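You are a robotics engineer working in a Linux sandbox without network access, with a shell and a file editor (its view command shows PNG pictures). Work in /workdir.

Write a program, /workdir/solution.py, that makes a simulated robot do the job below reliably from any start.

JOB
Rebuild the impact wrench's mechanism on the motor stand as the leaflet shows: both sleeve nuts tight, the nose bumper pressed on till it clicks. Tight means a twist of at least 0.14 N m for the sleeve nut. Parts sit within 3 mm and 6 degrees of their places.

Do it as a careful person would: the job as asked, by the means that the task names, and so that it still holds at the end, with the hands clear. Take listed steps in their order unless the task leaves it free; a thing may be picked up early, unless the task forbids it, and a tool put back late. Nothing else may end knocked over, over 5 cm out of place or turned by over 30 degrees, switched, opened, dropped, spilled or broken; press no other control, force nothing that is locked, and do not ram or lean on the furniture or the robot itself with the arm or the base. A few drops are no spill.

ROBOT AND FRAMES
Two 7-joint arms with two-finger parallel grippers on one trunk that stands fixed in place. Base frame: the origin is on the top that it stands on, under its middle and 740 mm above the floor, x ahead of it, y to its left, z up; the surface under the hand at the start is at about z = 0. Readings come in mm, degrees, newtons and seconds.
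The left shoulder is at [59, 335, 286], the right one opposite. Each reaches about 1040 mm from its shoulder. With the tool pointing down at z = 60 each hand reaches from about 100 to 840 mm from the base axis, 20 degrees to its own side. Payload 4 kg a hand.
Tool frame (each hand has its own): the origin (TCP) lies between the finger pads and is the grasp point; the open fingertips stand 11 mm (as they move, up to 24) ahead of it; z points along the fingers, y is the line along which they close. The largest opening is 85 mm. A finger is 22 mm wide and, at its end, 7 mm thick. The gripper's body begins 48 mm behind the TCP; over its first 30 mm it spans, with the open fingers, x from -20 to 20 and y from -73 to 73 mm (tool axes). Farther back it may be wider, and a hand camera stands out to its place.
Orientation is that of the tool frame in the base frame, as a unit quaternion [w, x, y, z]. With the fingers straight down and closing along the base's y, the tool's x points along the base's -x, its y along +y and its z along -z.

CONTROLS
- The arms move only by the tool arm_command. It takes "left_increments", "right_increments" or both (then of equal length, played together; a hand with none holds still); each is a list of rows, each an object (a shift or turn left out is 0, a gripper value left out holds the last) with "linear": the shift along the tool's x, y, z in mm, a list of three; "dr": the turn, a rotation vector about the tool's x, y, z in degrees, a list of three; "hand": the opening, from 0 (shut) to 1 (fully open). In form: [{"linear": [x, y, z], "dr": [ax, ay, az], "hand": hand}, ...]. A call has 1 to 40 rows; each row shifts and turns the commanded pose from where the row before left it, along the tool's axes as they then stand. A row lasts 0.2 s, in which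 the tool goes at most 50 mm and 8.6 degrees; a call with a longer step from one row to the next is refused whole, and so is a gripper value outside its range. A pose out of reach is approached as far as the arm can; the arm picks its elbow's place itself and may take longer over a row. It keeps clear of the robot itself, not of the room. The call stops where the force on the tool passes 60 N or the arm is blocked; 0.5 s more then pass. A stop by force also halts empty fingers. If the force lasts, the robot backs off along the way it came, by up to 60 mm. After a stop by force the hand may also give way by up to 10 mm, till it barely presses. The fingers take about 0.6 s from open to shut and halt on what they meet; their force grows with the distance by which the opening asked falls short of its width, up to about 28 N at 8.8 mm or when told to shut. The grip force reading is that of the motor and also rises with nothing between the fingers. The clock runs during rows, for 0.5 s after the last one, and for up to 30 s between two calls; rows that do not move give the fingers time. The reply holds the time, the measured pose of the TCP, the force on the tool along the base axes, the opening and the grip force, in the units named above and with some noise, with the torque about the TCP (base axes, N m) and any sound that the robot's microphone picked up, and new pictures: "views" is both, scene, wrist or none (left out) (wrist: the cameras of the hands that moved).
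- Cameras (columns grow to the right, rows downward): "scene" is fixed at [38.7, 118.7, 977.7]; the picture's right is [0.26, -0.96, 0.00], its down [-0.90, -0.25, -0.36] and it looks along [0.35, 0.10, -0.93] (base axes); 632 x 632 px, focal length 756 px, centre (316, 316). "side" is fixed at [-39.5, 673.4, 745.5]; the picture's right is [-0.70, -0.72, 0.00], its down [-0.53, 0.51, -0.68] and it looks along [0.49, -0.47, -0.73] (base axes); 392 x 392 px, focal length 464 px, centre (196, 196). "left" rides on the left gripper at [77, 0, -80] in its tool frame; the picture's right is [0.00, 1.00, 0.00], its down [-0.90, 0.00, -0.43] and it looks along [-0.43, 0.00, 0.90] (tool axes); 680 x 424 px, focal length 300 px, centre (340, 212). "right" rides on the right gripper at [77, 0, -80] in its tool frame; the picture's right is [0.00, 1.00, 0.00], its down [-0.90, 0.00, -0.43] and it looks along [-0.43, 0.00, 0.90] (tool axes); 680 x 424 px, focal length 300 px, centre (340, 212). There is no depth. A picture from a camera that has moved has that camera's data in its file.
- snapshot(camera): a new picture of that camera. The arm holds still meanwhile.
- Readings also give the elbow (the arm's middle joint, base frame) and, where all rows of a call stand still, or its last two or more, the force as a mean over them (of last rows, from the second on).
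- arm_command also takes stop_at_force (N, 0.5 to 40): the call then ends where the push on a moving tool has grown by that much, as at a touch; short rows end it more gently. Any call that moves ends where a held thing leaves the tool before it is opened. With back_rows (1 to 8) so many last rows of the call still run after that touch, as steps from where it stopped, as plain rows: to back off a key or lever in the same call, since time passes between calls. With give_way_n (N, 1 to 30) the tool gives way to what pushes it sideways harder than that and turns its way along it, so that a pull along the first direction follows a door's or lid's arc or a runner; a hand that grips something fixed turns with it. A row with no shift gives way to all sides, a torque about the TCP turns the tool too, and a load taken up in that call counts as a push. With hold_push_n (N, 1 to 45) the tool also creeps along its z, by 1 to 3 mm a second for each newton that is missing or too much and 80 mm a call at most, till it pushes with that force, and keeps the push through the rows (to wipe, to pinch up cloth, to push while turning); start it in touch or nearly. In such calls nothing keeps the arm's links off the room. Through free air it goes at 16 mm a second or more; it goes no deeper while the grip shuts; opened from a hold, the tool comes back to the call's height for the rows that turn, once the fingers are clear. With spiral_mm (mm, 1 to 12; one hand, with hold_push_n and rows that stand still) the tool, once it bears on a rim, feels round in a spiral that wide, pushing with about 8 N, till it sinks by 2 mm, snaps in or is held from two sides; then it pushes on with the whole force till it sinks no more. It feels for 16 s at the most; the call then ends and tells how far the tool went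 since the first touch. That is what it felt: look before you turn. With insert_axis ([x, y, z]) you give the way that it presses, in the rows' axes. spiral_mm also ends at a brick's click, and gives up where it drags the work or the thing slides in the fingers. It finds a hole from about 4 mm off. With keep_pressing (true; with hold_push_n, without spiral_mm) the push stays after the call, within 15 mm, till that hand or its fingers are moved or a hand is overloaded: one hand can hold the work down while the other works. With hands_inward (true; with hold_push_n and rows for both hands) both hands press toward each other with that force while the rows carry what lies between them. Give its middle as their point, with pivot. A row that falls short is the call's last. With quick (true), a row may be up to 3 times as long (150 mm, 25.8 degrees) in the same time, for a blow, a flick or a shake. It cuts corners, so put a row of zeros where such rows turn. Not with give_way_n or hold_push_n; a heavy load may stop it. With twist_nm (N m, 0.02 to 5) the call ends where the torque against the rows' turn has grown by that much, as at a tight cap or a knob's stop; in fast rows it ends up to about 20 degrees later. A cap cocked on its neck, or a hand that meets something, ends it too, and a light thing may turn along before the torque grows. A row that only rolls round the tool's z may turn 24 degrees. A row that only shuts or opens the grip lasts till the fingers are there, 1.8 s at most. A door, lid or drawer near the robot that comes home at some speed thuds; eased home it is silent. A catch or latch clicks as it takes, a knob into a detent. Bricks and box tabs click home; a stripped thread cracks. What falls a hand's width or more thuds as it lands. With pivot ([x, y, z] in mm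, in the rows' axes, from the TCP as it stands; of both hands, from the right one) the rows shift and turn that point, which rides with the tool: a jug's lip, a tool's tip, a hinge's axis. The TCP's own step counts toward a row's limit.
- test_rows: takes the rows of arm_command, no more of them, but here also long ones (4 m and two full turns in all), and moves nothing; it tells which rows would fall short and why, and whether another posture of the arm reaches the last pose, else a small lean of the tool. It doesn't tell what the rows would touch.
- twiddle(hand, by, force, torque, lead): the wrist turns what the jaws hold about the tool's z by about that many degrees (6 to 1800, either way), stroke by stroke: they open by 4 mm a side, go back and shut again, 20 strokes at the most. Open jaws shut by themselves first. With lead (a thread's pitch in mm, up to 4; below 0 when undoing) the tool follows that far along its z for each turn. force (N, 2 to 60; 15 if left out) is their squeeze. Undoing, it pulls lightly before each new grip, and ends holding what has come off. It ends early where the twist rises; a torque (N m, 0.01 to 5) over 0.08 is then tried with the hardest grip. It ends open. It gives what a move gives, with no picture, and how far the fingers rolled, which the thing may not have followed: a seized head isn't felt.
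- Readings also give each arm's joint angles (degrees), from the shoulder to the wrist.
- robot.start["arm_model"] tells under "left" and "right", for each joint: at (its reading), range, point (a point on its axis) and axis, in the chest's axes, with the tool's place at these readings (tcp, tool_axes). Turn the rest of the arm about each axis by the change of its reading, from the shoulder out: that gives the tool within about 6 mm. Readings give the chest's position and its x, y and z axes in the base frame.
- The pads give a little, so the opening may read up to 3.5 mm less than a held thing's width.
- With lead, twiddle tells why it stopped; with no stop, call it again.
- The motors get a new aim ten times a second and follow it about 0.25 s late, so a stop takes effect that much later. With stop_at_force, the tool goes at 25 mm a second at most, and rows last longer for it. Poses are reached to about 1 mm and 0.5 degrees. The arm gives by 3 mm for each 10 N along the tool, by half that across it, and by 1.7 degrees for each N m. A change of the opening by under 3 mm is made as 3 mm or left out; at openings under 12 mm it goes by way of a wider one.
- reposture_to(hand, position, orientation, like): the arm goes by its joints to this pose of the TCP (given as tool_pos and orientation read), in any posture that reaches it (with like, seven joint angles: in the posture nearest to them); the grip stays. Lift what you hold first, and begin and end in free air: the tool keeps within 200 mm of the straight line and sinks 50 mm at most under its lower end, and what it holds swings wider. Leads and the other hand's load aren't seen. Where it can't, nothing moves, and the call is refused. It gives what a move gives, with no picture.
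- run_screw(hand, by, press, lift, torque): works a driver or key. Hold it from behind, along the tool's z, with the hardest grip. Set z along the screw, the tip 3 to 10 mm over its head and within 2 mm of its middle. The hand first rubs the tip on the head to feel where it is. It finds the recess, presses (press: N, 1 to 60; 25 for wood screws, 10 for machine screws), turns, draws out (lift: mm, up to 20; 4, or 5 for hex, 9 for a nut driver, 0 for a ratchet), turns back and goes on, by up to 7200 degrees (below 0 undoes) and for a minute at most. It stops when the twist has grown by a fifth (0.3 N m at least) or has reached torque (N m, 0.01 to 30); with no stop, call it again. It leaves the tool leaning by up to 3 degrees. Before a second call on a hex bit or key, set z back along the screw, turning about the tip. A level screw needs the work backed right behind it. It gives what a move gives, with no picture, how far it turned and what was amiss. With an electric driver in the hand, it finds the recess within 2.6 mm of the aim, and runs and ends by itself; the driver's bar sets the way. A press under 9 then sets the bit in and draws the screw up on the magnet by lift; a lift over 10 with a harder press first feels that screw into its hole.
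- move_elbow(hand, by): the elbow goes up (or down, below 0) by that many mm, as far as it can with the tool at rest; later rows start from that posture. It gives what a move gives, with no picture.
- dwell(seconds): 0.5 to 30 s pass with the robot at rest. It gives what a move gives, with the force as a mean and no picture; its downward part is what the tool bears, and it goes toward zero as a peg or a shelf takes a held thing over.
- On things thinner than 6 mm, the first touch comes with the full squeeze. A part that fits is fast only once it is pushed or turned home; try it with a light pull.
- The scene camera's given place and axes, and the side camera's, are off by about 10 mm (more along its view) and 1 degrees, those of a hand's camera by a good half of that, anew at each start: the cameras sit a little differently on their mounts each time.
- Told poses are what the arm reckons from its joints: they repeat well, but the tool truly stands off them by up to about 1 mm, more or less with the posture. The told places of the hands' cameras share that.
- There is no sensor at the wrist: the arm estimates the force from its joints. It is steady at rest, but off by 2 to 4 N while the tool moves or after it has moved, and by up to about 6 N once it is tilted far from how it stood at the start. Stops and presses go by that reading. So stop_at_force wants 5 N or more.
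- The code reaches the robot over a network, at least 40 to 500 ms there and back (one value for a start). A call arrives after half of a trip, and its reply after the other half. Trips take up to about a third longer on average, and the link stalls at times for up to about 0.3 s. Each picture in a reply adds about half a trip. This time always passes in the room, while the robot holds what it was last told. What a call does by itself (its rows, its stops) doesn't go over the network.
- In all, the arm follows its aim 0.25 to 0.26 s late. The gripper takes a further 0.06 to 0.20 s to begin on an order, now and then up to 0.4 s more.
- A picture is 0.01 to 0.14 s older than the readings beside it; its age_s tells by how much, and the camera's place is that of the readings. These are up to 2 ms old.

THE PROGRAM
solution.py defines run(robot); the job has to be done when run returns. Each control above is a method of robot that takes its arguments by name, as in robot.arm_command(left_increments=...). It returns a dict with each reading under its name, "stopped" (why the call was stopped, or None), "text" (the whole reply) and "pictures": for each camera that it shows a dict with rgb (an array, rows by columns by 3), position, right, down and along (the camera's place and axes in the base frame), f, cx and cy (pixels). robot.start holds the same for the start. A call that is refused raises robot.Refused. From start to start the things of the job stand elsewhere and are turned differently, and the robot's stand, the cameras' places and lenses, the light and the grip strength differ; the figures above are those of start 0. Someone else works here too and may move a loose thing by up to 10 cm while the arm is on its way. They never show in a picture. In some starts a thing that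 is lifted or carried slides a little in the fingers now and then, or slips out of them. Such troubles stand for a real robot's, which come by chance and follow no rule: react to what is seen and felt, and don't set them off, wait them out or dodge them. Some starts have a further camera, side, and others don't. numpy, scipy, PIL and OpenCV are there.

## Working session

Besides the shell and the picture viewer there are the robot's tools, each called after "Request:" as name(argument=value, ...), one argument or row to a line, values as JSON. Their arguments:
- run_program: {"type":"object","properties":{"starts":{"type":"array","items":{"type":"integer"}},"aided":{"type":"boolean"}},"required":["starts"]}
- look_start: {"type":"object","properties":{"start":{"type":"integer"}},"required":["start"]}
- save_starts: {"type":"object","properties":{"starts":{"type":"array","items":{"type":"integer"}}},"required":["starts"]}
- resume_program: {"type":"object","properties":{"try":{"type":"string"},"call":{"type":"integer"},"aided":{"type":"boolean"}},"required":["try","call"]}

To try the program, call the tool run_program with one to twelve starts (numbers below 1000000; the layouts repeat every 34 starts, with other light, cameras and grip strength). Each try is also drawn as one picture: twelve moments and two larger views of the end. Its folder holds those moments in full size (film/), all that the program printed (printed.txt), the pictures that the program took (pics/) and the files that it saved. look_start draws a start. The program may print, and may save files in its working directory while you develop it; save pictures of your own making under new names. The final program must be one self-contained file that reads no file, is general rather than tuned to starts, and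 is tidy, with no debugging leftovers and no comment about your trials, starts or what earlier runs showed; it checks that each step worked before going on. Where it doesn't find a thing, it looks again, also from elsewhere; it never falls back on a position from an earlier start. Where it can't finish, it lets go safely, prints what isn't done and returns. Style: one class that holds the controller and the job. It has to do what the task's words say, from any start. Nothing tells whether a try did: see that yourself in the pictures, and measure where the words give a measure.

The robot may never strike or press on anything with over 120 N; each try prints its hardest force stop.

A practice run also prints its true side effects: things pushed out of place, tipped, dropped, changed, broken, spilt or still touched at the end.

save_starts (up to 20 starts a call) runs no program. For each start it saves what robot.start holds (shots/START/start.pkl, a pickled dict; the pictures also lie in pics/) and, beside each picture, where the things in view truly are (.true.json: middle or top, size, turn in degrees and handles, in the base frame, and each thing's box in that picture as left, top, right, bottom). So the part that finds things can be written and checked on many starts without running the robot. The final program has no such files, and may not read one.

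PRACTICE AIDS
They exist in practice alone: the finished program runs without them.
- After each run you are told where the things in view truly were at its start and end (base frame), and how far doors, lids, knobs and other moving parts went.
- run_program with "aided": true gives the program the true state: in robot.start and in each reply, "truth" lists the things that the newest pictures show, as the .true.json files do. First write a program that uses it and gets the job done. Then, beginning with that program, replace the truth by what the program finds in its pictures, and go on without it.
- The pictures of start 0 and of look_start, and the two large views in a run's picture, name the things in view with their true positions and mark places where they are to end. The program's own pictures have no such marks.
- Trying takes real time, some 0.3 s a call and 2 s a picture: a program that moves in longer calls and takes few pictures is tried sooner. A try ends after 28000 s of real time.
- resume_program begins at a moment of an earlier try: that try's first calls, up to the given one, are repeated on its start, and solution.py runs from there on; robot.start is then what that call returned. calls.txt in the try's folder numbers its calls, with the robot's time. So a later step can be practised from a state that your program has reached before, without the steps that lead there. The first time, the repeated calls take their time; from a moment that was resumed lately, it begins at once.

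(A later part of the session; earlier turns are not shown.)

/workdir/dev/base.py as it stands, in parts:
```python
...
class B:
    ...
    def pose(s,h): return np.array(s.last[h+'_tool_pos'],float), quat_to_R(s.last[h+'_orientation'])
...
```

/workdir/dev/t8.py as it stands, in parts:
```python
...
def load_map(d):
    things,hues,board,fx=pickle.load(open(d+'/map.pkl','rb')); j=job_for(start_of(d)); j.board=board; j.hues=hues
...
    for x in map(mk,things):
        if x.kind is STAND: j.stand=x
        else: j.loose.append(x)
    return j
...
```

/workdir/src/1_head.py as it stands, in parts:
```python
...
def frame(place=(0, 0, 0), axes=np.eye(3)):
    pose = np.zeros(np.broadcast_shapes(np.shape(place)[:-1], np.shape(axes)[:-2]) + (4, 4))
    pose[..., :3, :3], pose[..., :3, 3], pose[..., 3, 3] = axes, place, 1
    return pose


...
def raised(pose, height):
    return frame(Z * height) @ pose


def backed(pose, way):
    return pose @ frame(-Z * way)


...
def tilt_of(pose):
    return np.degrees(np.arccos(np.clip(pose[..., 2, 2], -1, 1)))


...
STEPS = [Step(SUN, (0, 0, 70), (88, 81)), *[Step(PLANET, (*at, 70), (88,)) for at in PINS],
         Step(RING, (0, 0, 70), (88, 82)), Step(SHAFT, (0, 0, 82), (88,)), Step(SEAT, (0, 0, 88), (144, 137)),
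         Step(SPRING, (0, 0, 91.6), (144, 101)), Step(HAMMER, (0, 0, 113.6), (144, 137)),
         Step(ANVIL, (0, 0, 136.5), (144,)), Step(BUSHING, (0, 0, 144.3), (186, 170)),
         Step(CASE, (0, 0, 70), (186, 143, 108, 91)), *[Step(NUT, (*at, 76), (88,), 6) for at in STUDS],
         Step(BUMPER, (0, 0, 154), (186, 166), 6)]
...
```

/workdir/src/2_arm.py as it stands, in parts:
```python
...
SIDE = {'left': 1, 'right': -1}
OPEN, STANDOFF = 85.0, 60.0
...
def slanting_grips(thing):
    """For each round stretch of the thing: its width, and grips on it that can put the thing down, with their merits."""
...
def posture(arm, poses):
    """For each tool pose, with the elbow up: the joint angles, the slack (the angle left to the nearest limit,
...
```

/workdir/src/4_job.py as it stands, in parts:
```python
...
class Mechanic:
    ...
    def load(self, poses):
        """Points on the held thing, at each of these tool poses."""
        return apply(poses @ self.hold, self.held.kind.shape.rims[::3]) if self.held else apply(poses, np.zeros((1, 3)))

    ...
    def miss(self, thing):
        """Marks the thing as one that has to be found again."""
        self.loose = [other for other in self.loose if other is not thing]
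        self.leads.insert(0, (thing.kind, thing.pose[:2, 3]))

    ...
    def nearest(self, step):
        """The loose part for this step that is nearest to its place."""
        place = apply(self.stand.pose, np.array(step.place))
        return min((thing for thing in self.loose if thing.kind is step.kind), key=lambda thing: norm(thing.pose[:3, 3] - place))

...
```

```bash
cd /workdir && ls runs/023_start16 | tr '\n' ' ' | cut -c1-900; echo; grep -n "30[0-6]\.[0-9]" runs/023_start16/calls.txt | cut -c1-200 | head; python3 - <<'E'
import pickle,glob
s=pickle.load(open(glob.glob('shots/16/start.pkl')[0],'rb'))
m=s['arm_model']['left']
for k in m: print(k,m[k])
E
ls dev; cat dev/sh.py; cat dev/t17.py
```

```text
001_survey.pk 002_sight.pk 003_hand.pk 004_hand.pk 005_sight.pk 006_hand.pk 007_hand.pk 008_stand.pk 009_hand.pk 010_stand.pk 011_sits.pk 012_sight.pk 013_hand.pk 014_hand.pk 015_sight.pk 016_hand.pk 017_hand.pk 018_stand.pk 019_hand.pk 020_stand.pk 021_sits.pk 022_sight.pk 023_hand.pk 024_hand.pk 025_sight.pk 026_round.pk calls.txt film film.png log.txt pics printed.txt solution.py 

150:150 300.6 s arm_command
151:151 300.9 s snapshot
152:152 302.4 s arm_command
153:153 304.3 s arm_command
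154:154 306.2 s arm_command
at [-12.37, 11.11, 28.02, 87.03, -5.28, 83.13, -139.45]
range [[-175.0, 175.0], [-126.0, 126.0], [-175.0, 175.0], [2.0, 145.0], [-175.0, 175.0], [-117.0, 117.0], [-175.0, 175.0]]
point [[60.0, 330.0, -128.3], [58.8, 335.2, 0.0], [97.1, 350.2, 206.5], [140.7, 354.0, 412.3], [302.0, 483.7, 387.0], [382.0, 552.0, 374.4], [382.3, 551.8, 206.9]]
axis [[0.0, 0.0, -1.0], [-0.2143, 0.9768, 0.0], [0.1882, 0.0413, 0.9813], [-0.6394, 0.7635, 0.0905], [0.7542, 0.6457, -0.1189], [-0.6504, 0.7596, -0.0008], [0.001, -0.0002, -1.0]]
slides [False, False, False, False, False, False, False]
tcp [382.5, 551.8, 64.9]
tool_axes [[-1.0, -0.0004, -0.001], [-0.0004, 1.0, -0.0002], [0.001, -0.0002, -1.0]]
ba.py
base.py
blk.py
bump_test.py
cal.py
cal2.py
cl.py
cloth.pkl
col.py
core.py
cov.py
ctx.sh
det.py
det.txt
dims.py
drift.py
dv.py
e1.py
e2.py
e3.py
e4.py
e5.py
e6.py
elbow.py
f1.py
f2.py
fg.py
geo.py
kin.py
lf.py
lf2.py
lib.py
mem.py
mont.py
off.py
ort.py
pm.py
sh.py
shapes0.py
shapes1.py
slides.py
t1.py
t10.py
t11.py
t12.py
t13.py
t14.py
t15.py
t16.py
t17.py
t18.py
t19.py
t2.py
t20.py
t3.py
t4.py
t5.py
t6.py
t7.py
t8.py
t9.py
x1.py
x2.py
import sys,pickle,glob,numpy as np,cv2,argparse
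a=argparse.ArgumentParser();a.add_argument('run');a.add_argument('pats',nargs='+');a.add_argument('-c',type=int,default=4);a.add_argument('-s',type=int,default=340);a.add_argument('-f',action='store_true');a.add_argument('-n',action='store_true');a.add_argument('-p',type=float,default=1.3)
a=a.parse_args()
d=glob.glob(f'/workdir/runs/{a.run}*')[0]
ims=[]
for p in a.pats:
  for f in sorted(glob.glob(f'{d}/*{p}*.pk')):
    D=pickle.load(open(f,'rb'))
    for D in ([dict(view=v,edges=[]) for v in D] if isinstance(D,list) else [D]):
        im=D['view']['rgb']; E=np.vstack(D['edges']) if D['edges'] else np.zeros((0,2))
        if a.f or len(E)<3: s=a.s/680; M=np.array([[s,0,0],[0,s,0.]]); size=(a.s,int(424*s))
        else:
            c=(E.min(0)+E.max(0))/2; h=max((E.max(0)-E.min(0)).max()/2*a.p,30); s=a.s/2/h; M=np.array([[s,0,a.s/2-s*c[0]],[0,s,a.s/2-s*c[1]]]); size=(a.s,a.s)
        im=(255*(cv2.warpAffine(im,M,size,flags=cv2.INTER_CUBIC)/255.)**.7).astype(np.uint8)
        if not a.n:
            for u in E@M[:,:2].T+M[:,2]: cv2.circle(im,(int(round(u[0])),int(round(u[1]))),1 if a.s>300 else 0,(0,255,0),-1)
        cv2.putText(im,f.split('/')[-1][:-3],(3,14),0,.45,(255,255,0),1); ims.append(im)
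h=max(i.shape[0] for i in ims);w=max(i.shape[1] for i in ims); c=min(a.c,len(ims))
W=np.zeros((h*((len(ims)+c-1)//c),w*c,3),np.uint8)
for k,i in enumerate(ims): W[(k//c)*h:(k//c)*h+i.shape[0],(k%c)*w:(k%c)*w+i.shape[1]]=i
cv2.imwrite('/workdir/pics/m.png',W[:,:,::-1])
# chain of plans for tilted things, with earlier parts already built
import sys; args=sys.argv[1:]; sys.argv[1:]=['lib']
exec(open('/workdir/dev/t8.py').read())
for d in args:
    j=load_map('/workdir/'+d); print(d[-8:],j.board[:2,3].round())
    for step in STEPS:
        if step.kind not in [t.kind for t in j.loose]: continue
        x=j.nearest(step)
        for _ in range(4):
            if tilt_of(x.pose)<2 and _==0: break
            p=j.plan_pick(x,step)
            if p is None: print('   NO PLAN',x.kind.name,x.pose[:3,3]); break
            if p.square: break
            g=j.staging(x,p.grip,p.width); pose=g@inverse(p.grip)
            print('  ',x.kind.name,j.hand,x.pose[:2,3].round(),'tilt',round(tilt_of(x.pose)),'pitch',round(180-tilt_of(p.grip)),'->',pose[:2,3].round(),'lean',round(tilt_of(pose)),'put',round(180-tilt_of(g)),'wrist',(apply(g,-309*Z)-j.board[:3,3]).round())
            if tilt_of(pose)<80:
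                place=apply(pose,x.kind.shape.middle)[None,:2]
                pose=resting(x.kind.shape,Rotation.align_vectors([Z],[pose[:3,2]])[0].as_matrix()@pose[:3,:3],place,j.floor(place))[0]
            x.pose=pose
        else: print('   LOOP')
        j.miss(x); x.pose=j.stand.pose@frame(step.place); j.built.append(x)
```

```bash
cd /workdir && cat dev/t8.py; cat dev/t19.py; python3 dev/sh.py 023_start16 025_sight 026_round -f -s 640 -c 2
```

```text
# plans from saved maps
exec(open('/workdir/dev/t3.py').read())
VERB[0]=False
def load_map(d):
    things,hues,board,fx=pickle.load(open(d+'/map.pkl','rb')); j=job_for(start_of(d)); j.board=board; j.hues=hues
    j.fixtures=list(zip((TRUNK,WALLS,LEAFLET,CLOTH),fx))
    for a in j.arms.values(): a.wall=board[1,3]-SIDE_WALL
    for x in map(mk,things):
        if x.kind is STAND: j.stand=x
        else: j.loose.append(x)
    return j
def report(j,x,step):
    try:
        p=j.plan_pick(x,step)
        if p is None: raise RuntimeError
        if not p.square:
            g=j.staging(x,p.grip,p.width)
            print('   slant',x.kind.name,j.hand,x.pose[:2,3].round(),'tilt',round(tilt_of(x.pose)),'pitch',round(180-tilt_of(p.grip)),'pick',round(180-tilt_of(x.pose@p.grip)),'w',p.width,'lean',round(tilt_of(g@inverse(p.grip))),'put',round(180-tilt_of(g)),round(p.merit,1))
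    except RuntimeError as e: print('   NO PLAN',x.kind.name,x.pose[:3,3],tilt_of(x.pose))
if sys.argv[1:2]!=['lib']:
  for d in sys.argv[1:]:
    d='/workdir/'+d; j=load_map(d); print(d[-8:]); t=time.time()
    for step in STEPS:
        if step.kind not in [t.kind for t in j.loose]: print("   missing",step.kind.name); continue
        x=j.nearest(step)
        if tilt_of(x.pose)>2 or '-a' in os.environ.get('A',''): report(j,x,step)
        j.miss(x); x.pose=j.stand.pose@frame(step.place); j.built.append(x)
# random fallen things: length of the chain of put-downs
import sys; args=sys.argv[1:]; sys.argv[1:]=['lib']
exec(open('/workdir/dev/t8.py').read())
rng=np.random.default_rng(int(args[0])); N=int(args[1]); names=args[2:]
maps=[os.path.dirname(f) for f in sorted(glob.glob('/workdir/runs/*/map.pkl'))]
def chain(j,x,step):
    out=[]
    for _ in range(5):
        p=j.plan_pick(x,step)
        if p is None:
            why=[]
            for h in SIDE:
                j.hand=h; pl=[q for a in slanting_grips(x) for q in j.usable(x,*a)]
                why.append([(round(180-tilt_of(q.grip)),round(q.merit)) for q in sorted(pl,key=lambda q:-q.merit)[:20:10]])
            return out+[why,'NONE']
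        if p.square: return out
        g=j.staging(x,p.grip,p.width); pose=g@inverse(p.grip)
        out.append((j.hand[0],round(180-tilt_of(p.grip)),round(tilt_of(pose)),*(pose[:2,3]-j.board[:2,3]).round().astype(int).tolist()))
        if tilt_of(pose)<80:
            place=apply(pose,x.kind.shape.middle)[None,:2]
            pose=resting(x.kind.shape,Rotation.align_vectors([Z],[pose[:3,2]])[0].as_matrix()@pose[:3,:3],place,j.floor(place))[0]
        x.pose=pose
    return out+['LOOP']
for name in names:
  k=[i for i,s in enumerate(STEPS) if name in s.kind.name][0]; step=STEPS[k]; lens=[]; t0=time.time()
  while len(lens)<N:
    d=maps[rng.integers(len(maps))]; j=load_map(d)
    if len(j.loose)<15: continue
    for s in STEPS[:k]:
        x=j.nearest(s); j.miss(x); x.pose=j.stand.pose@frame(s.place); j.built.append(x)
    if step.kind not in [t.kind for t in j.loose]: continue
    x=j.nearest(step); sh=x.kind.shape
    place=j.board[None,:2,3]+rng.uniform([-210,-430],[150,430])
    out=beyond(j.board,BOARD_SLAB,place).max()
    if -sh.reach<out<sh.reach: continue
    tilt,roll=x.kind.lying[rng.integers(len(x.kind.lying))]
    x.pose=resting(sh,turn(Z,rng.uniform(0,360))@turn(Y,tilt)@turn(Z,roll),place,j.floor(place))[0]
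    if j.gaps(apply(x.pose,sh.rims),x).min()<2: continue
    p0=(place[0]-j.board[:2,3]).round(); gap=j.gaps(apply(x.pose,sh.rims),x).min(); t=time.time(); c=chain(j,x,step); lens.append(len(c) if c[-1] not in('NONE','LOOP') else c[-1])
    if len(c)>2 or c[-1] in('NONE','LOOP'): print('  ',name,d[-8:],p0,tilt,round(gap),c,round(time.time()-t),'s',flush=True)
  print(name,lens,round(time.time()-t0),'s',flush=True)
```

View /workdir/pics/m.png

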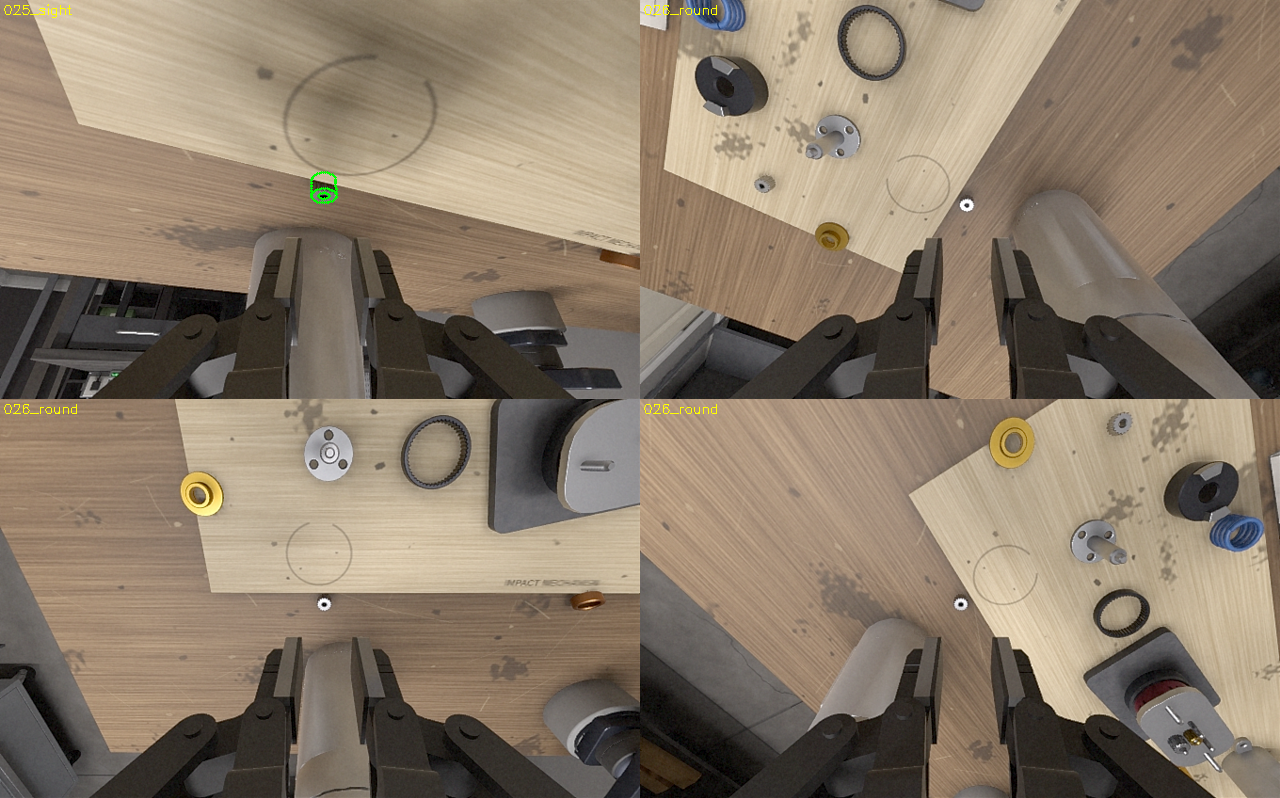

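```bash
cd /workdir && cat dev/t3.py; cat dev/base.py | head -40; grep -l "map.pkl" dev/*.py; ls runs/*/map.pkl; grep "^found\|^board\|^leaflet" runs/023_start19/log.txt | head -20
```

```text
exec(open('/workdir/dev/off.py').read())
K={k.name:k for k in [STAND]+[s.kind for s in STEPS]}
def crop(view,shape,pose,label,size=200,dots=True):
    E=project(view,apply(pose,visible_edges(shape,pose,view,())[0]))
    if len(E)<3: return np.zeros((size,size,3),np.uint8)
    c=(E.min(0)+E.max(0))/2; h=max((E.max(0)-E.min(0)).max()/2*1.5,20); s=size/2/h; M=np.array([[s,0,size/2-s*c[0]],[0,s,size/2-s*c[1]]])
    im=(255*np.clip(cv2.warpAffine(view.image,M,(size,size),flags=cv2.INTER_CUBIC),0,1)**.7).astype(np.uint8)
    if dots:
        for u in (E@M[:,:2].T+M[:,2])[::2]: cv2.circle(im,(int(round(u[0])),int(round(u[1]))),0,(0,255,0),-1)
    cv2.putText(im,label,(2,12),0,.4,(255,255,0),1); return im
def mk(t): return SimpleNamespace(kind=K[t[0]],pose=t[1],merit=t[2])
if __name__=='__main__' and len(sys.argv)>1 and sys.argv[1]=='go':
  ims=[]
  for d in ['014_start2','014_start27','010_start3','010_start22']:
    d='/workdir/runs/'+d; V=survey_of(d); allc,things,hues,board=pickle.load(open(d+'/cands.pkl','rb'))
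    things=[mk(t) for t in things]
    false=sorted([x for x in map(mk,allc) if not any(overlapping(x,o) for o in things)],key=lambda x:-x.merit)[:4]
    for x in false+[t for t in things if t.kind in (HAMMER,BUMPER,ANVIL)]:
        v=views_of(apply(x.pose,x.kind.shape.middle),V)[0]
        ims.append(crop(v,x.kind.shape,x.pose,f'{x.kind.name[-8:]} {x.merit:.2f} {x.pose[0,3]:.0f},{x.pose[1,3]:.0f}'))
  save(ims,7)
import numpy as np, cv2, pickle, time
from scipy.spatial.transform import Rotation as Rot

def quat_to_R(q): return Rot.from_quat([q[1],q[2],q[3],q[0]]).as_matrix()
def R_to_quat(R):
    q=Rot.from_matrix(R).as_quat(); return [float(q[3]),float(q[0]),float(q[1]),float(q[2])]
def rv(axis,deg): 
    a=np.array(axis,float); return Rot.from_rotvec(a/np.linalg.norm(a)*np.radians(deg)).as_matrix()
DOWN=np.array([[-1,0,0],[0,1,0],[0,0,-1.]])
def down(yaw=0,pitch=0):
    return rv([0,0,1],yaw)@rv([0,1,0],-pitch)@DOWN

LOG=open('log.txt','w')
def log(*a): print(*a,file=LOG,flush=True)
CAM=np.array([77,0,-80.]); ALONG=np.array([-0.4305,0,0.9026])
def aim(target,dist,R): return np.array(target,float)-R@(CAM+ALONG*dist)
class B:
    def __init__(s,robot):
        s.r=robot; s.last=robot.start; s.n=0
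    def pose(s,h): return np.array(s.last[h+'_tool_pos'],float), quat_to_R(s.last[h+'_orientation'])
    def rows(s,p,R,p1,R1,step=45,turn=8,hand=None):
        w=Rot.from_matrix(R.T@R1).as_rotvec()
        n=max(1,int(np.ceil(max(np.linalg.norm(p1-p)/step,np.degrees(np.linalg.norm(w))/turn))))
        out=[];Rk=R
        for k in range(n):
            row={'linear':[float(v) for v in Rk.T@((p1-p)/n)],'dr':[float(v) for v in np.degrees(w/n)]}
            if hand is not None: row['hand']=hand
            out.append(row); Rk=Rk@Rot.from_rotvec(w/n).as_matrix()
        return out
    def cmd(s,h,rows,**kw):
        s.last=s.r.arm_command(**{h+'_increments':rows},**kw); return s.last
    def move(s,h,p1,R1=None,step=45,turn=8,hand=None,**kw):
        p,R=s.pose(h); p1=np.array(p1,float)
        if R1 is None: R1=R
        rows=s.rows(p,R,p1,R1,step,turn,hand)
        for i in range(0,len(rows),40):
            s.cmd(h,rows[i:i+40],**kw)
            if s.last['stopped']: break
        p,R=s.pose(h)
        log('move',h,p1.round(1),'err',(p-p1).round(2),np.degrees(Rot.from_matrix(R@R1.T).as_rotvec()).round(2),s.last['stopped'],'t',s.last['clock'],'j',s.last[h+'_joint angles'],'F',s.last[h+'_ft_force'],'w',s.last[h+'_width'])
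dev/t1.py
dev/t11.py
dev/t15.py
dev/t19.py
dev/t8.py
runs/009_start0/map.pkl
runs/009_start10/map.pkl
runs/010_start1/map.pkl
runs/010_start11/map.pkl
runs/010_start13/map.pkl
runs/010_start14/map.pkl
runs/010_start17/map.pkl
runs/010_start22/map.pkl
runs/010_start29/map.pkl
runs/010_start3/map.pkl
runs/010_start32/map.pkl
runs/014_start15/map.pkl
runs/014_start2/map.pkl
runs/014_start24/map.pkl
runs/014_start27/map.pkl
runs/014_start4/map.pkl
runs/017_start10/map.pkl
runs/017_start14/map.pkl
board [366.29  63.35  -0.  ]
leaflet, cloth [array([166.,   2.,   0.]), array([ -50., -500.,    0.])]
found motor stand [359.3  53.3  55.5] 0 1.39
found ring gear [374.4 200.5  18.1] 0 1.33
found hammer spring [489.9 126.3  22.4] 0 1.29
found bronze bushing [ 278.6 -103.6   17.5] 0 1.22
found cam shaft [358.5 298.6  43. ] 0 1.19
found planet gear [245.4 354.9  18. ] 0 1.16
found planet gear [211.5 313.9   6. ] 0 1.16
found sleeve nut [358.1 -76.6  55. ] 0 1.14
found sleeve nut [ 358.2 -146.7   55. ] 0 1.13
found spring seat [307.6 381.5  18.5] 0 1.09
found nose bumper [181.2 -64.6   6.2] 0 1.03
found planet gear [376.1 372.9  18. ] 0 1.02
found hammer case [ 446.1 -126.9   60. ] 0 1.0
found impact hammer [478.3 279.1  26.5] 0 0.92
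found sun gear [285.6 280.6  18. ] 0 0.92
found anvil [ 258.3 -340.9    9.9] 94 0.68
```

```bash
cd /workdir && cat dev/off.py; cat dev/t1.py; python3 dev/sh.py 023_start19 001_survey -f -s 420 -c 3 && python3 - <<'E'
import cv2
im=cv2.imread('/workdir/pics/m.png'); h=im.shape[0]//8
cv2.imwrite('/workdir/pics/m.png',im[2*h:4*h])
E
```

```text
import sys,os,pickle,glob,json,time
os.makedirs('/tmp/off',exist_ok=True); os.chdir('/tmp/off')
exec(open('/workdir/solution.py').read())
VERB=[True]
def log(*a):
    if VERB[0]: print(*a)
def show(*a,**k): pass
def keep_views(*a): pass
def unslim(D): return make_view(np.float32(D['rgb'])/255,D['pose'],D['f'],D['centre'],D['hand'],np.float32(D['free']))
def truth(s): 
    out={}
    for f in sorted(glob.glob(f'/workdir/shots/{s%34}/pics/*.true.json')):
        for t in json.load(open(f))['things']: out[(t['name'],tuple(t['centre']))]=t
    return list(out.values())
def old_survey(d):
    V=[]
    P,mounts,spots=pickle.load(open(d+'/ba.pk','rb'))
    for h in('right','left'):
        for k in range(12):
            c=pickle.load(open(f'{d}/{h}{k}.pkl','rb'))['pic']
            free=np.zeros((424,680),np.float32); free[3:-3,3:-3]=1; free[262:,:250]=0; free[262:,430:]=0
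            V.append(make_view(np.float32(c['rgb'])/255,P[len(V)],300.4,np.array([339.5,211.5]),h,free))
    return V
def survey_of(d):
    f=glob.glob(d+'/001_survey.pk')
    return [unslim(D) for D in pickle.load(open(f[0],'rb'))] if f else old_survey(d)
def job_for(s):
    start=pickle.load(open(f'/workdir/shots/{s%34}/start.pkl','rb'))
    j=Mechanic(SimpleNamespace(start=start,Refused=KeyError))
    j.use=lambda hand: setattr(j,'hand',hand)
    return j
def start_of(d): return int(d.split('start')[1])
def save(ims,cols,out='/workdir/pics/m.png'):
    h=max(i.shape[0] for i in ims);w=max(i.shape[1] for i in ims)
    W=np.zeros((h*((len(ims)+cols-1)//cols),w*cols,3),np.uint8)
    for k,i in enumerate(ims): W[(k//cols)*h:(k//cols)*h+i.shape[0],(k%cols)*w:(k%cols)*w+i.shape[1]]=i
    cv2.imwrite(out,W[:,:,::-1])
exec(open('/workdir/dev/off.py').read())
VERB[0]=False
for d in sys.argv[1:]:
    d='/workdir/'+d; s=start_of(d); V=survey_of(d); j=job_for(s); t=time.time()
    j.find_board(V)
    j.locate(V,j.board[:2,3],480); T=truth(s)
    pickle.dump(([(x.kind.name,x.pose,x.merit) for x in j.things()],j.hues,j.board,[p for _,p in j.fixtures]),open(d+'/map.pkl','wb'))
    print('start',s,'time',round(time.time()-t),'missing',[k.name for k in j.missing()],'low',[(x.kind.name,round(float(x.merit),2)) for x in j.things() if x.merit<.9],flush=True)
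    for x in j.things():
        c=apply(x.pose,x.kind.shape.middle); tt=min((t for t in T if x.kind.name in t['name']),key=lambda t:norm(t['centre']-c))
        if norm(tt['centre']-c)>2.5 or abs(tt['tilt']%180-tilt_of(x.pose))>4: print('   off',x.kind.name,c-tt['centre'],tt['tilt'],round(tilt_of(x.pose)),round(x.merit,2))
```

View /workdir/pics/m.png

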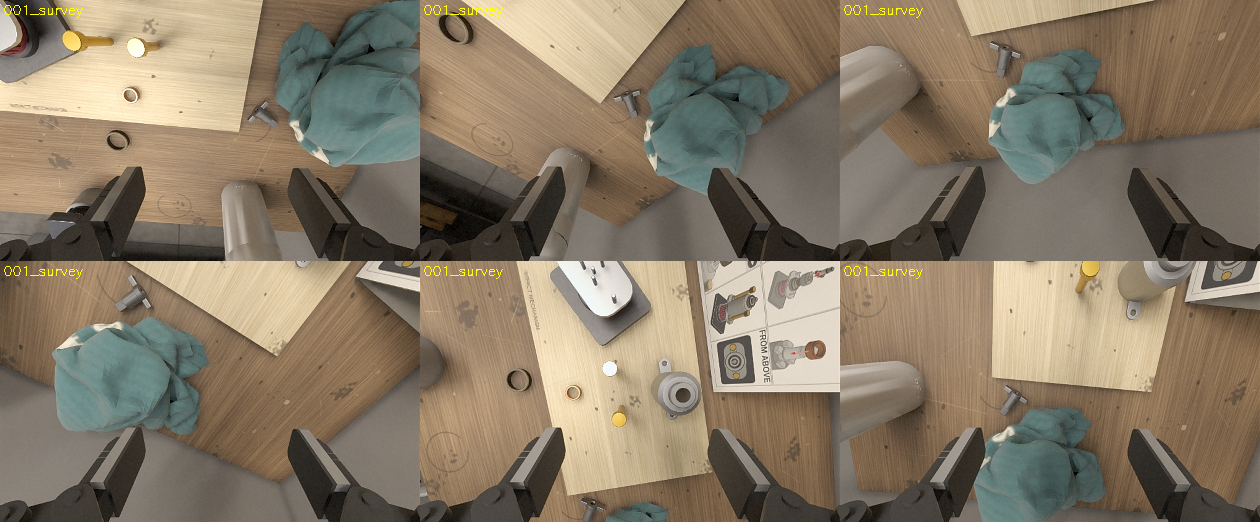

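```bash
cd /workdir && nproc && free -g | head -2 && (for d in runs/022_start5 runs/022_start6 runs/022_start8 runs/022_start12; do python3 dev/t1.py $d; done > /tmp/a1.txt 2>&1 &  for d in runs/023_start19 runs/023_start16 runs/023_start18 runs/023_start20; do python3 dev/t1.py $d; done; wait; cat /tmp/a1.txt)
```

```text
2
               total        used        free      shared  buff/cache   available
Mem:               3           0           3           0           0           3
start 19 time 71 missing [] low [('anvil', 0.68)]
start 16 time 68 missing [] low [('anvil', 0.81), ('bronze bushing', 0.77), ('nose bumper', 0.76)]
start 18 time 67 missing [] low [('spring seat', 0.63)]
   off spring seat [ 0.57 -2.48  2.35] 27 30 0.63
start 20 time 75 missing [] low [('anvil', 0.85), ('spring seat', 0.68), ('planet gear', 0.65)]
   off spring seat [ 1.57 -2.37  0.7 ] 34 29 0.68
start 5 time 71 missing [] low [('impact hammer', 0.79), ('bronze bushing', 0.75)]
start 6 time 70 missing [] low [('anvil', 0.52)]
   off planet gear [ 0.92 -0.18  0.28] 0 6 1.18
start 8 time 60 missing [] low []
start 12 time 65 missing [] low [('sun gear', 0.77), ('planet gear', 0.64)]
   off planet gear [ 1.89  0.29 -0.55] 90 86 0.64
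```

```bash
cd /workdir && cat > dev/t21.py <<'E'
import sys; args=sys.argv[1:]; sys.argv[1:]=['lib']
exec(open('/workdir/dev/t8.py').read())
j=load_map('/workdir/'+args[0])
for step in STEPS:
    x=j.nearest(step)
    if args[1] in step.kind.name and (len(args)<3 or norm(x.pose[:2,3]-eval(args[2]))<20): break
    j.miss(x); x.pose=j.stand.pose@frame(step.place); j.built.append(x)
print(x.pose.round(2))
for h in SIDE:
    j.hand=h
    for width,grips,merits in slanting_grips(x):
        tools=x.pose@grips
        slack=np.minimum.reduce([j.slack(backed(tools,w)) for w in (0,STANDOFF)]+[j.slack(raised(tools,50))])
        room=np.concatenate([np.minimum.reduce([j.room(backed(tools[k:k+100],w),s,x) for w,s in((0,width),(0,width+7),(15,width+7),(STANDOFF,width+7))]) for k in range(0,len(tools),100)])
        print(h,width,len(grips),'slack ok',(slack>3).sum(),'room ok',(room>2.5).sum(),'both',((slack>3)&(room>2.5)).sum())
        k=np.flatnonzero(room>2.5); k=k[np.argsort(-slack[k])][:4]
        for i in k: print('   ',round(180-tilt_of(grips[i])),round(180-tilt_of(tools[i])),slack[i].round(1),room[i].round(1),posture(j.arms[h],tools[i:i+1]).joints[0].round(),merits[i].round(1))
        k=np.flatnonzero(slack>3); k=k[np.argsort(-room[k])][:4]
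        for i in k: print('   r',round(180-tilt_of(grips[i])),round(180-tilt_of(tools[i])),slack[i].round(1),room[i].round(1),posture(j.arms[h],tools[i:i+1]).joints[0].round(),merits[i].round(1))
E
python3 dev/t21.py runs/023_start19 anvil; python3 dev/t21.py runs/023_start16 planet "[162,352]"
```

```text
[[   0.06    0.86   -0.51  270.75]
 [   0.05   -0.51   -0.86 -319.86]
 [  -1.      0.02   -0.07   11.72]
 [   0.      0.      0.      1.  ]]
left 22 959 slack ok 359 room ok 60 both 60
    130 38 45.1 5.3 [ 55.  65.  -0.  60. -46.  59. -94.] -34.1
    130 38 45.1 5.3 [ 55.  65.  -0.  60. -46.  59.  86.] -34.1
    110 16 44.9 6.9 [ 66.  60.  -0.  62. -17.  50.  65.] -31.1
    110 16 44.9 6.9 [  66.   60.   -0.   62.  -17.   50. -115.] -31.1
   r 130 36 34.9 14.1 [ 58.  58.  -0.  77. -54.  40. 104.] -33.2
   r 120 26 37.3 14.0 [ 62.  58.  -0.  71. -33.  42. -98.] -32.6
   r 120 26 37.3 14.0 [ 62.  58.  -0.  71. -33.  42.  82.] -32.6
   r 120 26 37.2 13.1 [ 62.  58.  -0.  71. -33.  42. -98.] -26.6
left 18 2982 slack ok 936 room ok 139 both 139
    140 47 51.8 3.5 [ 53.  66.  -0.  67. -60.  57. 100.] -33.4
    140 47 51.3 2.6 [ 53.  67.  -0.  66. -60.  57. 100.] -33.3
    110 16 45.0 9.3 [ 66.  60.  -0.  62. -17.  50.  64.] -30.7
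    110 16 45.0 9.3 [  66.   60.   -0.   62.  -17.   50. -116.] -30.7
   r 130 36 34.8 13.8 [ 59.  59.  -0.  76. -53.  40. 102.] -31.9
   r 140 46 37.7 10.7 [ 56.  61.  -0.  80. -72.  43. 122.] -32.8
   r 130 36 34.7 10.6 [ 59.  59.  -0.  76. -54.  40. 102.] -25.9
   r 140 46 38.0 10.0 [ 55.  61.  -0.  80. -73.  43. 123.] -32.5
right 22 959 slack ok 330 room ok 60 both 32
    130 38 26.8 5.3 [ 21.  46.  -0. 118.  15.  53.  31.] -34.1
    130 38 26.4 5.3 [  21.   46.   -0.  118.   15.   53. -149.] -34.1
    130 36 20.3 2.6 [ 30.  44.  -0. 125.  24.  46.   8.] -32.3
    130 36 19.5 6.1 [ 29.  43.  -0. 125.  24.  46.   8.] -33.2
   r 120 26 5.3 14.0 [  24.   37.   -0.  133.   26.   35. -170.] -32.6
   r 120 26 11.9 14.0 [ 24.  37.  -0. 133.  26.  35.  10.] -32.6
   r 120 26 11.8 13.1 [ 24.  37.  -0. 133.  26.  34.  10.] -26.6
   r 120 26 5.0 13.1 [  24.   37.   -0.  133.   26.   34. -170.] -26.6
right 18 2982 slack ok 771 room ok 139 both 77
    130 38 25.3 4.6 [  20.   46.   -0.  120.   16.   52. -149.] -32.8
    130 38 25.3 4.6 [ 20.  46.  -0. 120.  16.  52.  31.] -32.8
    130 38 24.4 2.9 [  19.   46.   -0.  121.   17.   51. -149.] -32.8
    130 38 24.4 2.9 [ 19.  46.  -0. 121.  17.  51.  31.] -32.8
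   r 120 26 4.4 10.0 [  24.   37.   -0.  134.   27.   33. -171.] -30.4
   r 120 26 11.2 10.0 [ 24.  37.  -0. 134.  27.  33.   9.] -30.4
   r 110 16 4.7 9.3 [ 18.  32.  -0. 140.  29.  22.  13.] -30.7
   r 110 16 4.7 9.3 [  18.   32.   -0.  140.   29.   22. -167.] -30.7
[[  1.     0.    -0.   163.01]
 [ -0.     1.     0.   351.67]
 [  0.    -0.     1.    -0.02]
 [  0.     0.     0.     1.  ]]
left 14.9 7680 slack ok 1177 room ok 22 both 1
    30 30 3.7 2.6 [-17.  39.   0. 141.  -4.  29.   0.] 3.2
    30 30 -4.8 4.3 [  1.  39.  -0. 141.   8.  29. 180.] -2.7
    30 30 -4.9 3.4 [  1.  39.  -0. 142.   8.  30. 180.] 3.2
    20 20 -4.9 6.7 [ -9.  33.   0. 150.   3.  17.  -1.] -2.2
   r 30 30 3.7 2.6 [-17.  39.   0. 141.  -4.  29.   0.] 3.2
   r 30 30 4.2 1.7 [-18.  39.   0. 141.  -4.  31.  -0.] -2.8
   r 30 30 4.0 0.5 [-17.  39.   0. 141.  -4.  30.  -0.] 3.2
   r 30 30 4.0 0.1 [-17.  40.   0. 141.  -4.  29.   0.] 3.3
right 14.9 7680 slack ok 3706 room ok 22 both 9
    20 20 32.2 3.2 [ 72.  66.  -0.  49. -22.  64. -87.] -2.2
    20 20 17.6 3.3 [ 73.  72.  -0.  37. -20.  76. -76.] 3.8
    20 20 17.5 2.9 [ 73.  72.  -0.  37. -20.  76. -75.] 3.9
    20 20 17.3 6.6 [ 72.  71.  -0.  37. -20.  76. -75.] -2.1
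   r 20 20 17.3 7.4 [ 73.  71.  -0.  37. -20.  76. -76.] 3.8
   r 20 20 17.0 6.8 [ 72.  71.  -0.  37. -20.  76. -76.] -2.2
   r 20 20 17.3 6.6 [ 72.  71.  -0.  37. -20.  76. -75.] -2.1
   r 30 30 10.4 4.3 [ 68.  75.  -0.  32. -30.  81. 110.] -2.7
```

```bash
cd /workdir && python3 - <<'E'
import pickle,numpy as np
for s in range(34):
    st=pickle.load(open(f'shots/{s}/start.pkl','rb')); p=st['pictures']
    print(s,[(k,np.round(p[k]['position']).astype(int).tolist()) for k in p if k in('scene','side')],np.round(st['left_tool_pos']).astype(int),np.round(st['right_tool_pos']).astype(int))
E
```

```text
0 [('scene', [39, 119, 978]), ('side', [-40, 673, 746])] [358 463 356] [376  15 334]
1 [('scene', [245, 719, 766]), ('side', [-105, -117, 993])] [424 341 303] [375 -26 357]
2 [('scene', [443, 830, 1016]), ('side', [49, -179, 1011])] [417 194 372] [ 444 -120  321]
3 [('scene', [63, 789, 717]), ('side', [-519, 1097, 1227])] [350 497 380] [375  36 251]
4 [('scene', [423, 1277, 779]), ('side', [-388, 1113, 780])] [461 551 351] [375  30 345]
5 [('scene', [118, 754, 615]), ('side', [529, 1388, 991])] [344 306 374] [374 -39 345]
6 [('scene', [-64, 347, 905]), ('side', [382, 866, 985])] [408 212 315] [ 501 -210  302]
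7 [('scene', [-83, -268, 777]), ('side', [187, 855, 596])] [427 459 322] [369  72 379]
8 [('scene', [142, 724, 710]), ('side', [504, 1306, 1170])] [373 270 362] [ 362 -102  359]
9 [('scene', [120, 761, 411]), ('side', [594, -538, 831])] [470 271 276] [ 361 -108  379]
10 [('scene', [372, 630, 667]), ('side', [-206, 485, 668])] [455  70 380] [ 428 -334  324]
11 [('scene', [-184, 401, 790]), ('side', [600, 858, 938])] [404 218 323] [ 426 -174  337]
12 [('scene', [125, 886, 645]), ('side', [-28, 1498, 1051])] [384 496 339] [373  46 314]
13 [('scene', [-5, 388, 885]), ('side', [37, -217, 1003])] [424 179 325] [ 416 -196  363]
14 [('scene', [44, 945, 623]), ('side', [-108, 1578, 996])] [416 555 373] [374  42 316]
15 [('scene', [-60, -314, 724]), ('side', [183, 848, 723])] [399 527 313] [376  14 359]
16 [('scene', [148, 834, 745]), ('side', [-70, -244, 859])] [382 552 350] [372  55 341]
17 [('scene', [112, 124, 1065]), ('side', [-48, 934, 349])] [424 341 279] [375 -27 298]
18 [('scene', [184, 1252, 763]), ('side', [-228, -295, 739])] [373 447 345] [376   4 352]
19 [('scene', [-58, -440, 870]), ('side', [594, 549, 784])] [432 330 290] [453 -80 285]
20 [('scene', [156, 792, 760]), ('side', [-169, -324, 494])] [487 516 322] [370  71 375]
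21 [('scene', [-144, 377, 704]), ('side', [-389, 678, 1384])] [538  72 299] [ 364 -281  364]
22 [('scene', [105, 912, 665]), ('side', [-27, -200, 886])] [391 506 304] [375  35 298]
23 [('scene', [215, 634, 741]), ('side', [10, -81, 996])] [423 182 331] [ 406 -215  348]
24 [('scene', [287, -542, 887]), ('side', [-13, -37, 1048])] [419 189 340] [ 424 -179  377]
25 [('scene', [321, 744, 680]), ('side', [-406, 774, 790])] [461 287 292] [453 -80 330]
26 [('scene', [191, 916, 1175]), ('side', [-60, -30, 1089])] [496 485 345] [374 -37 337]
27 [('scene', [494, 873, 861]), ('side', [19, -4, 991])] [458  35 380] [ 344 -306  361]
28 [('scene', [122, 753, 822]), ('side', [-32, 1218, 1390])] [448 564 343] [376  15 340]
29 [('scene', [416, 848, 472]), ('side', [-142, 484, 886])] [438 400 316] [375 -29 297]
30 [('scene', [-77, -310, 730]), ('side', [204, 813, 730])] [429 450 342] [373  47 329]
31 [('scene', [-198, -286, 635]), ('side', [472, 826, 847])] [172 651 322] [376  -1 349]
32 [('scene', [324, -500, 845]), ('side', [-103, -139, 1310])] [429 165 293] [ 432 -157  341]
33 [('scene', [2, 1069, 410]), ('side', [529, 614, 628])] [448 103 319] [ 420 -187  320]
```

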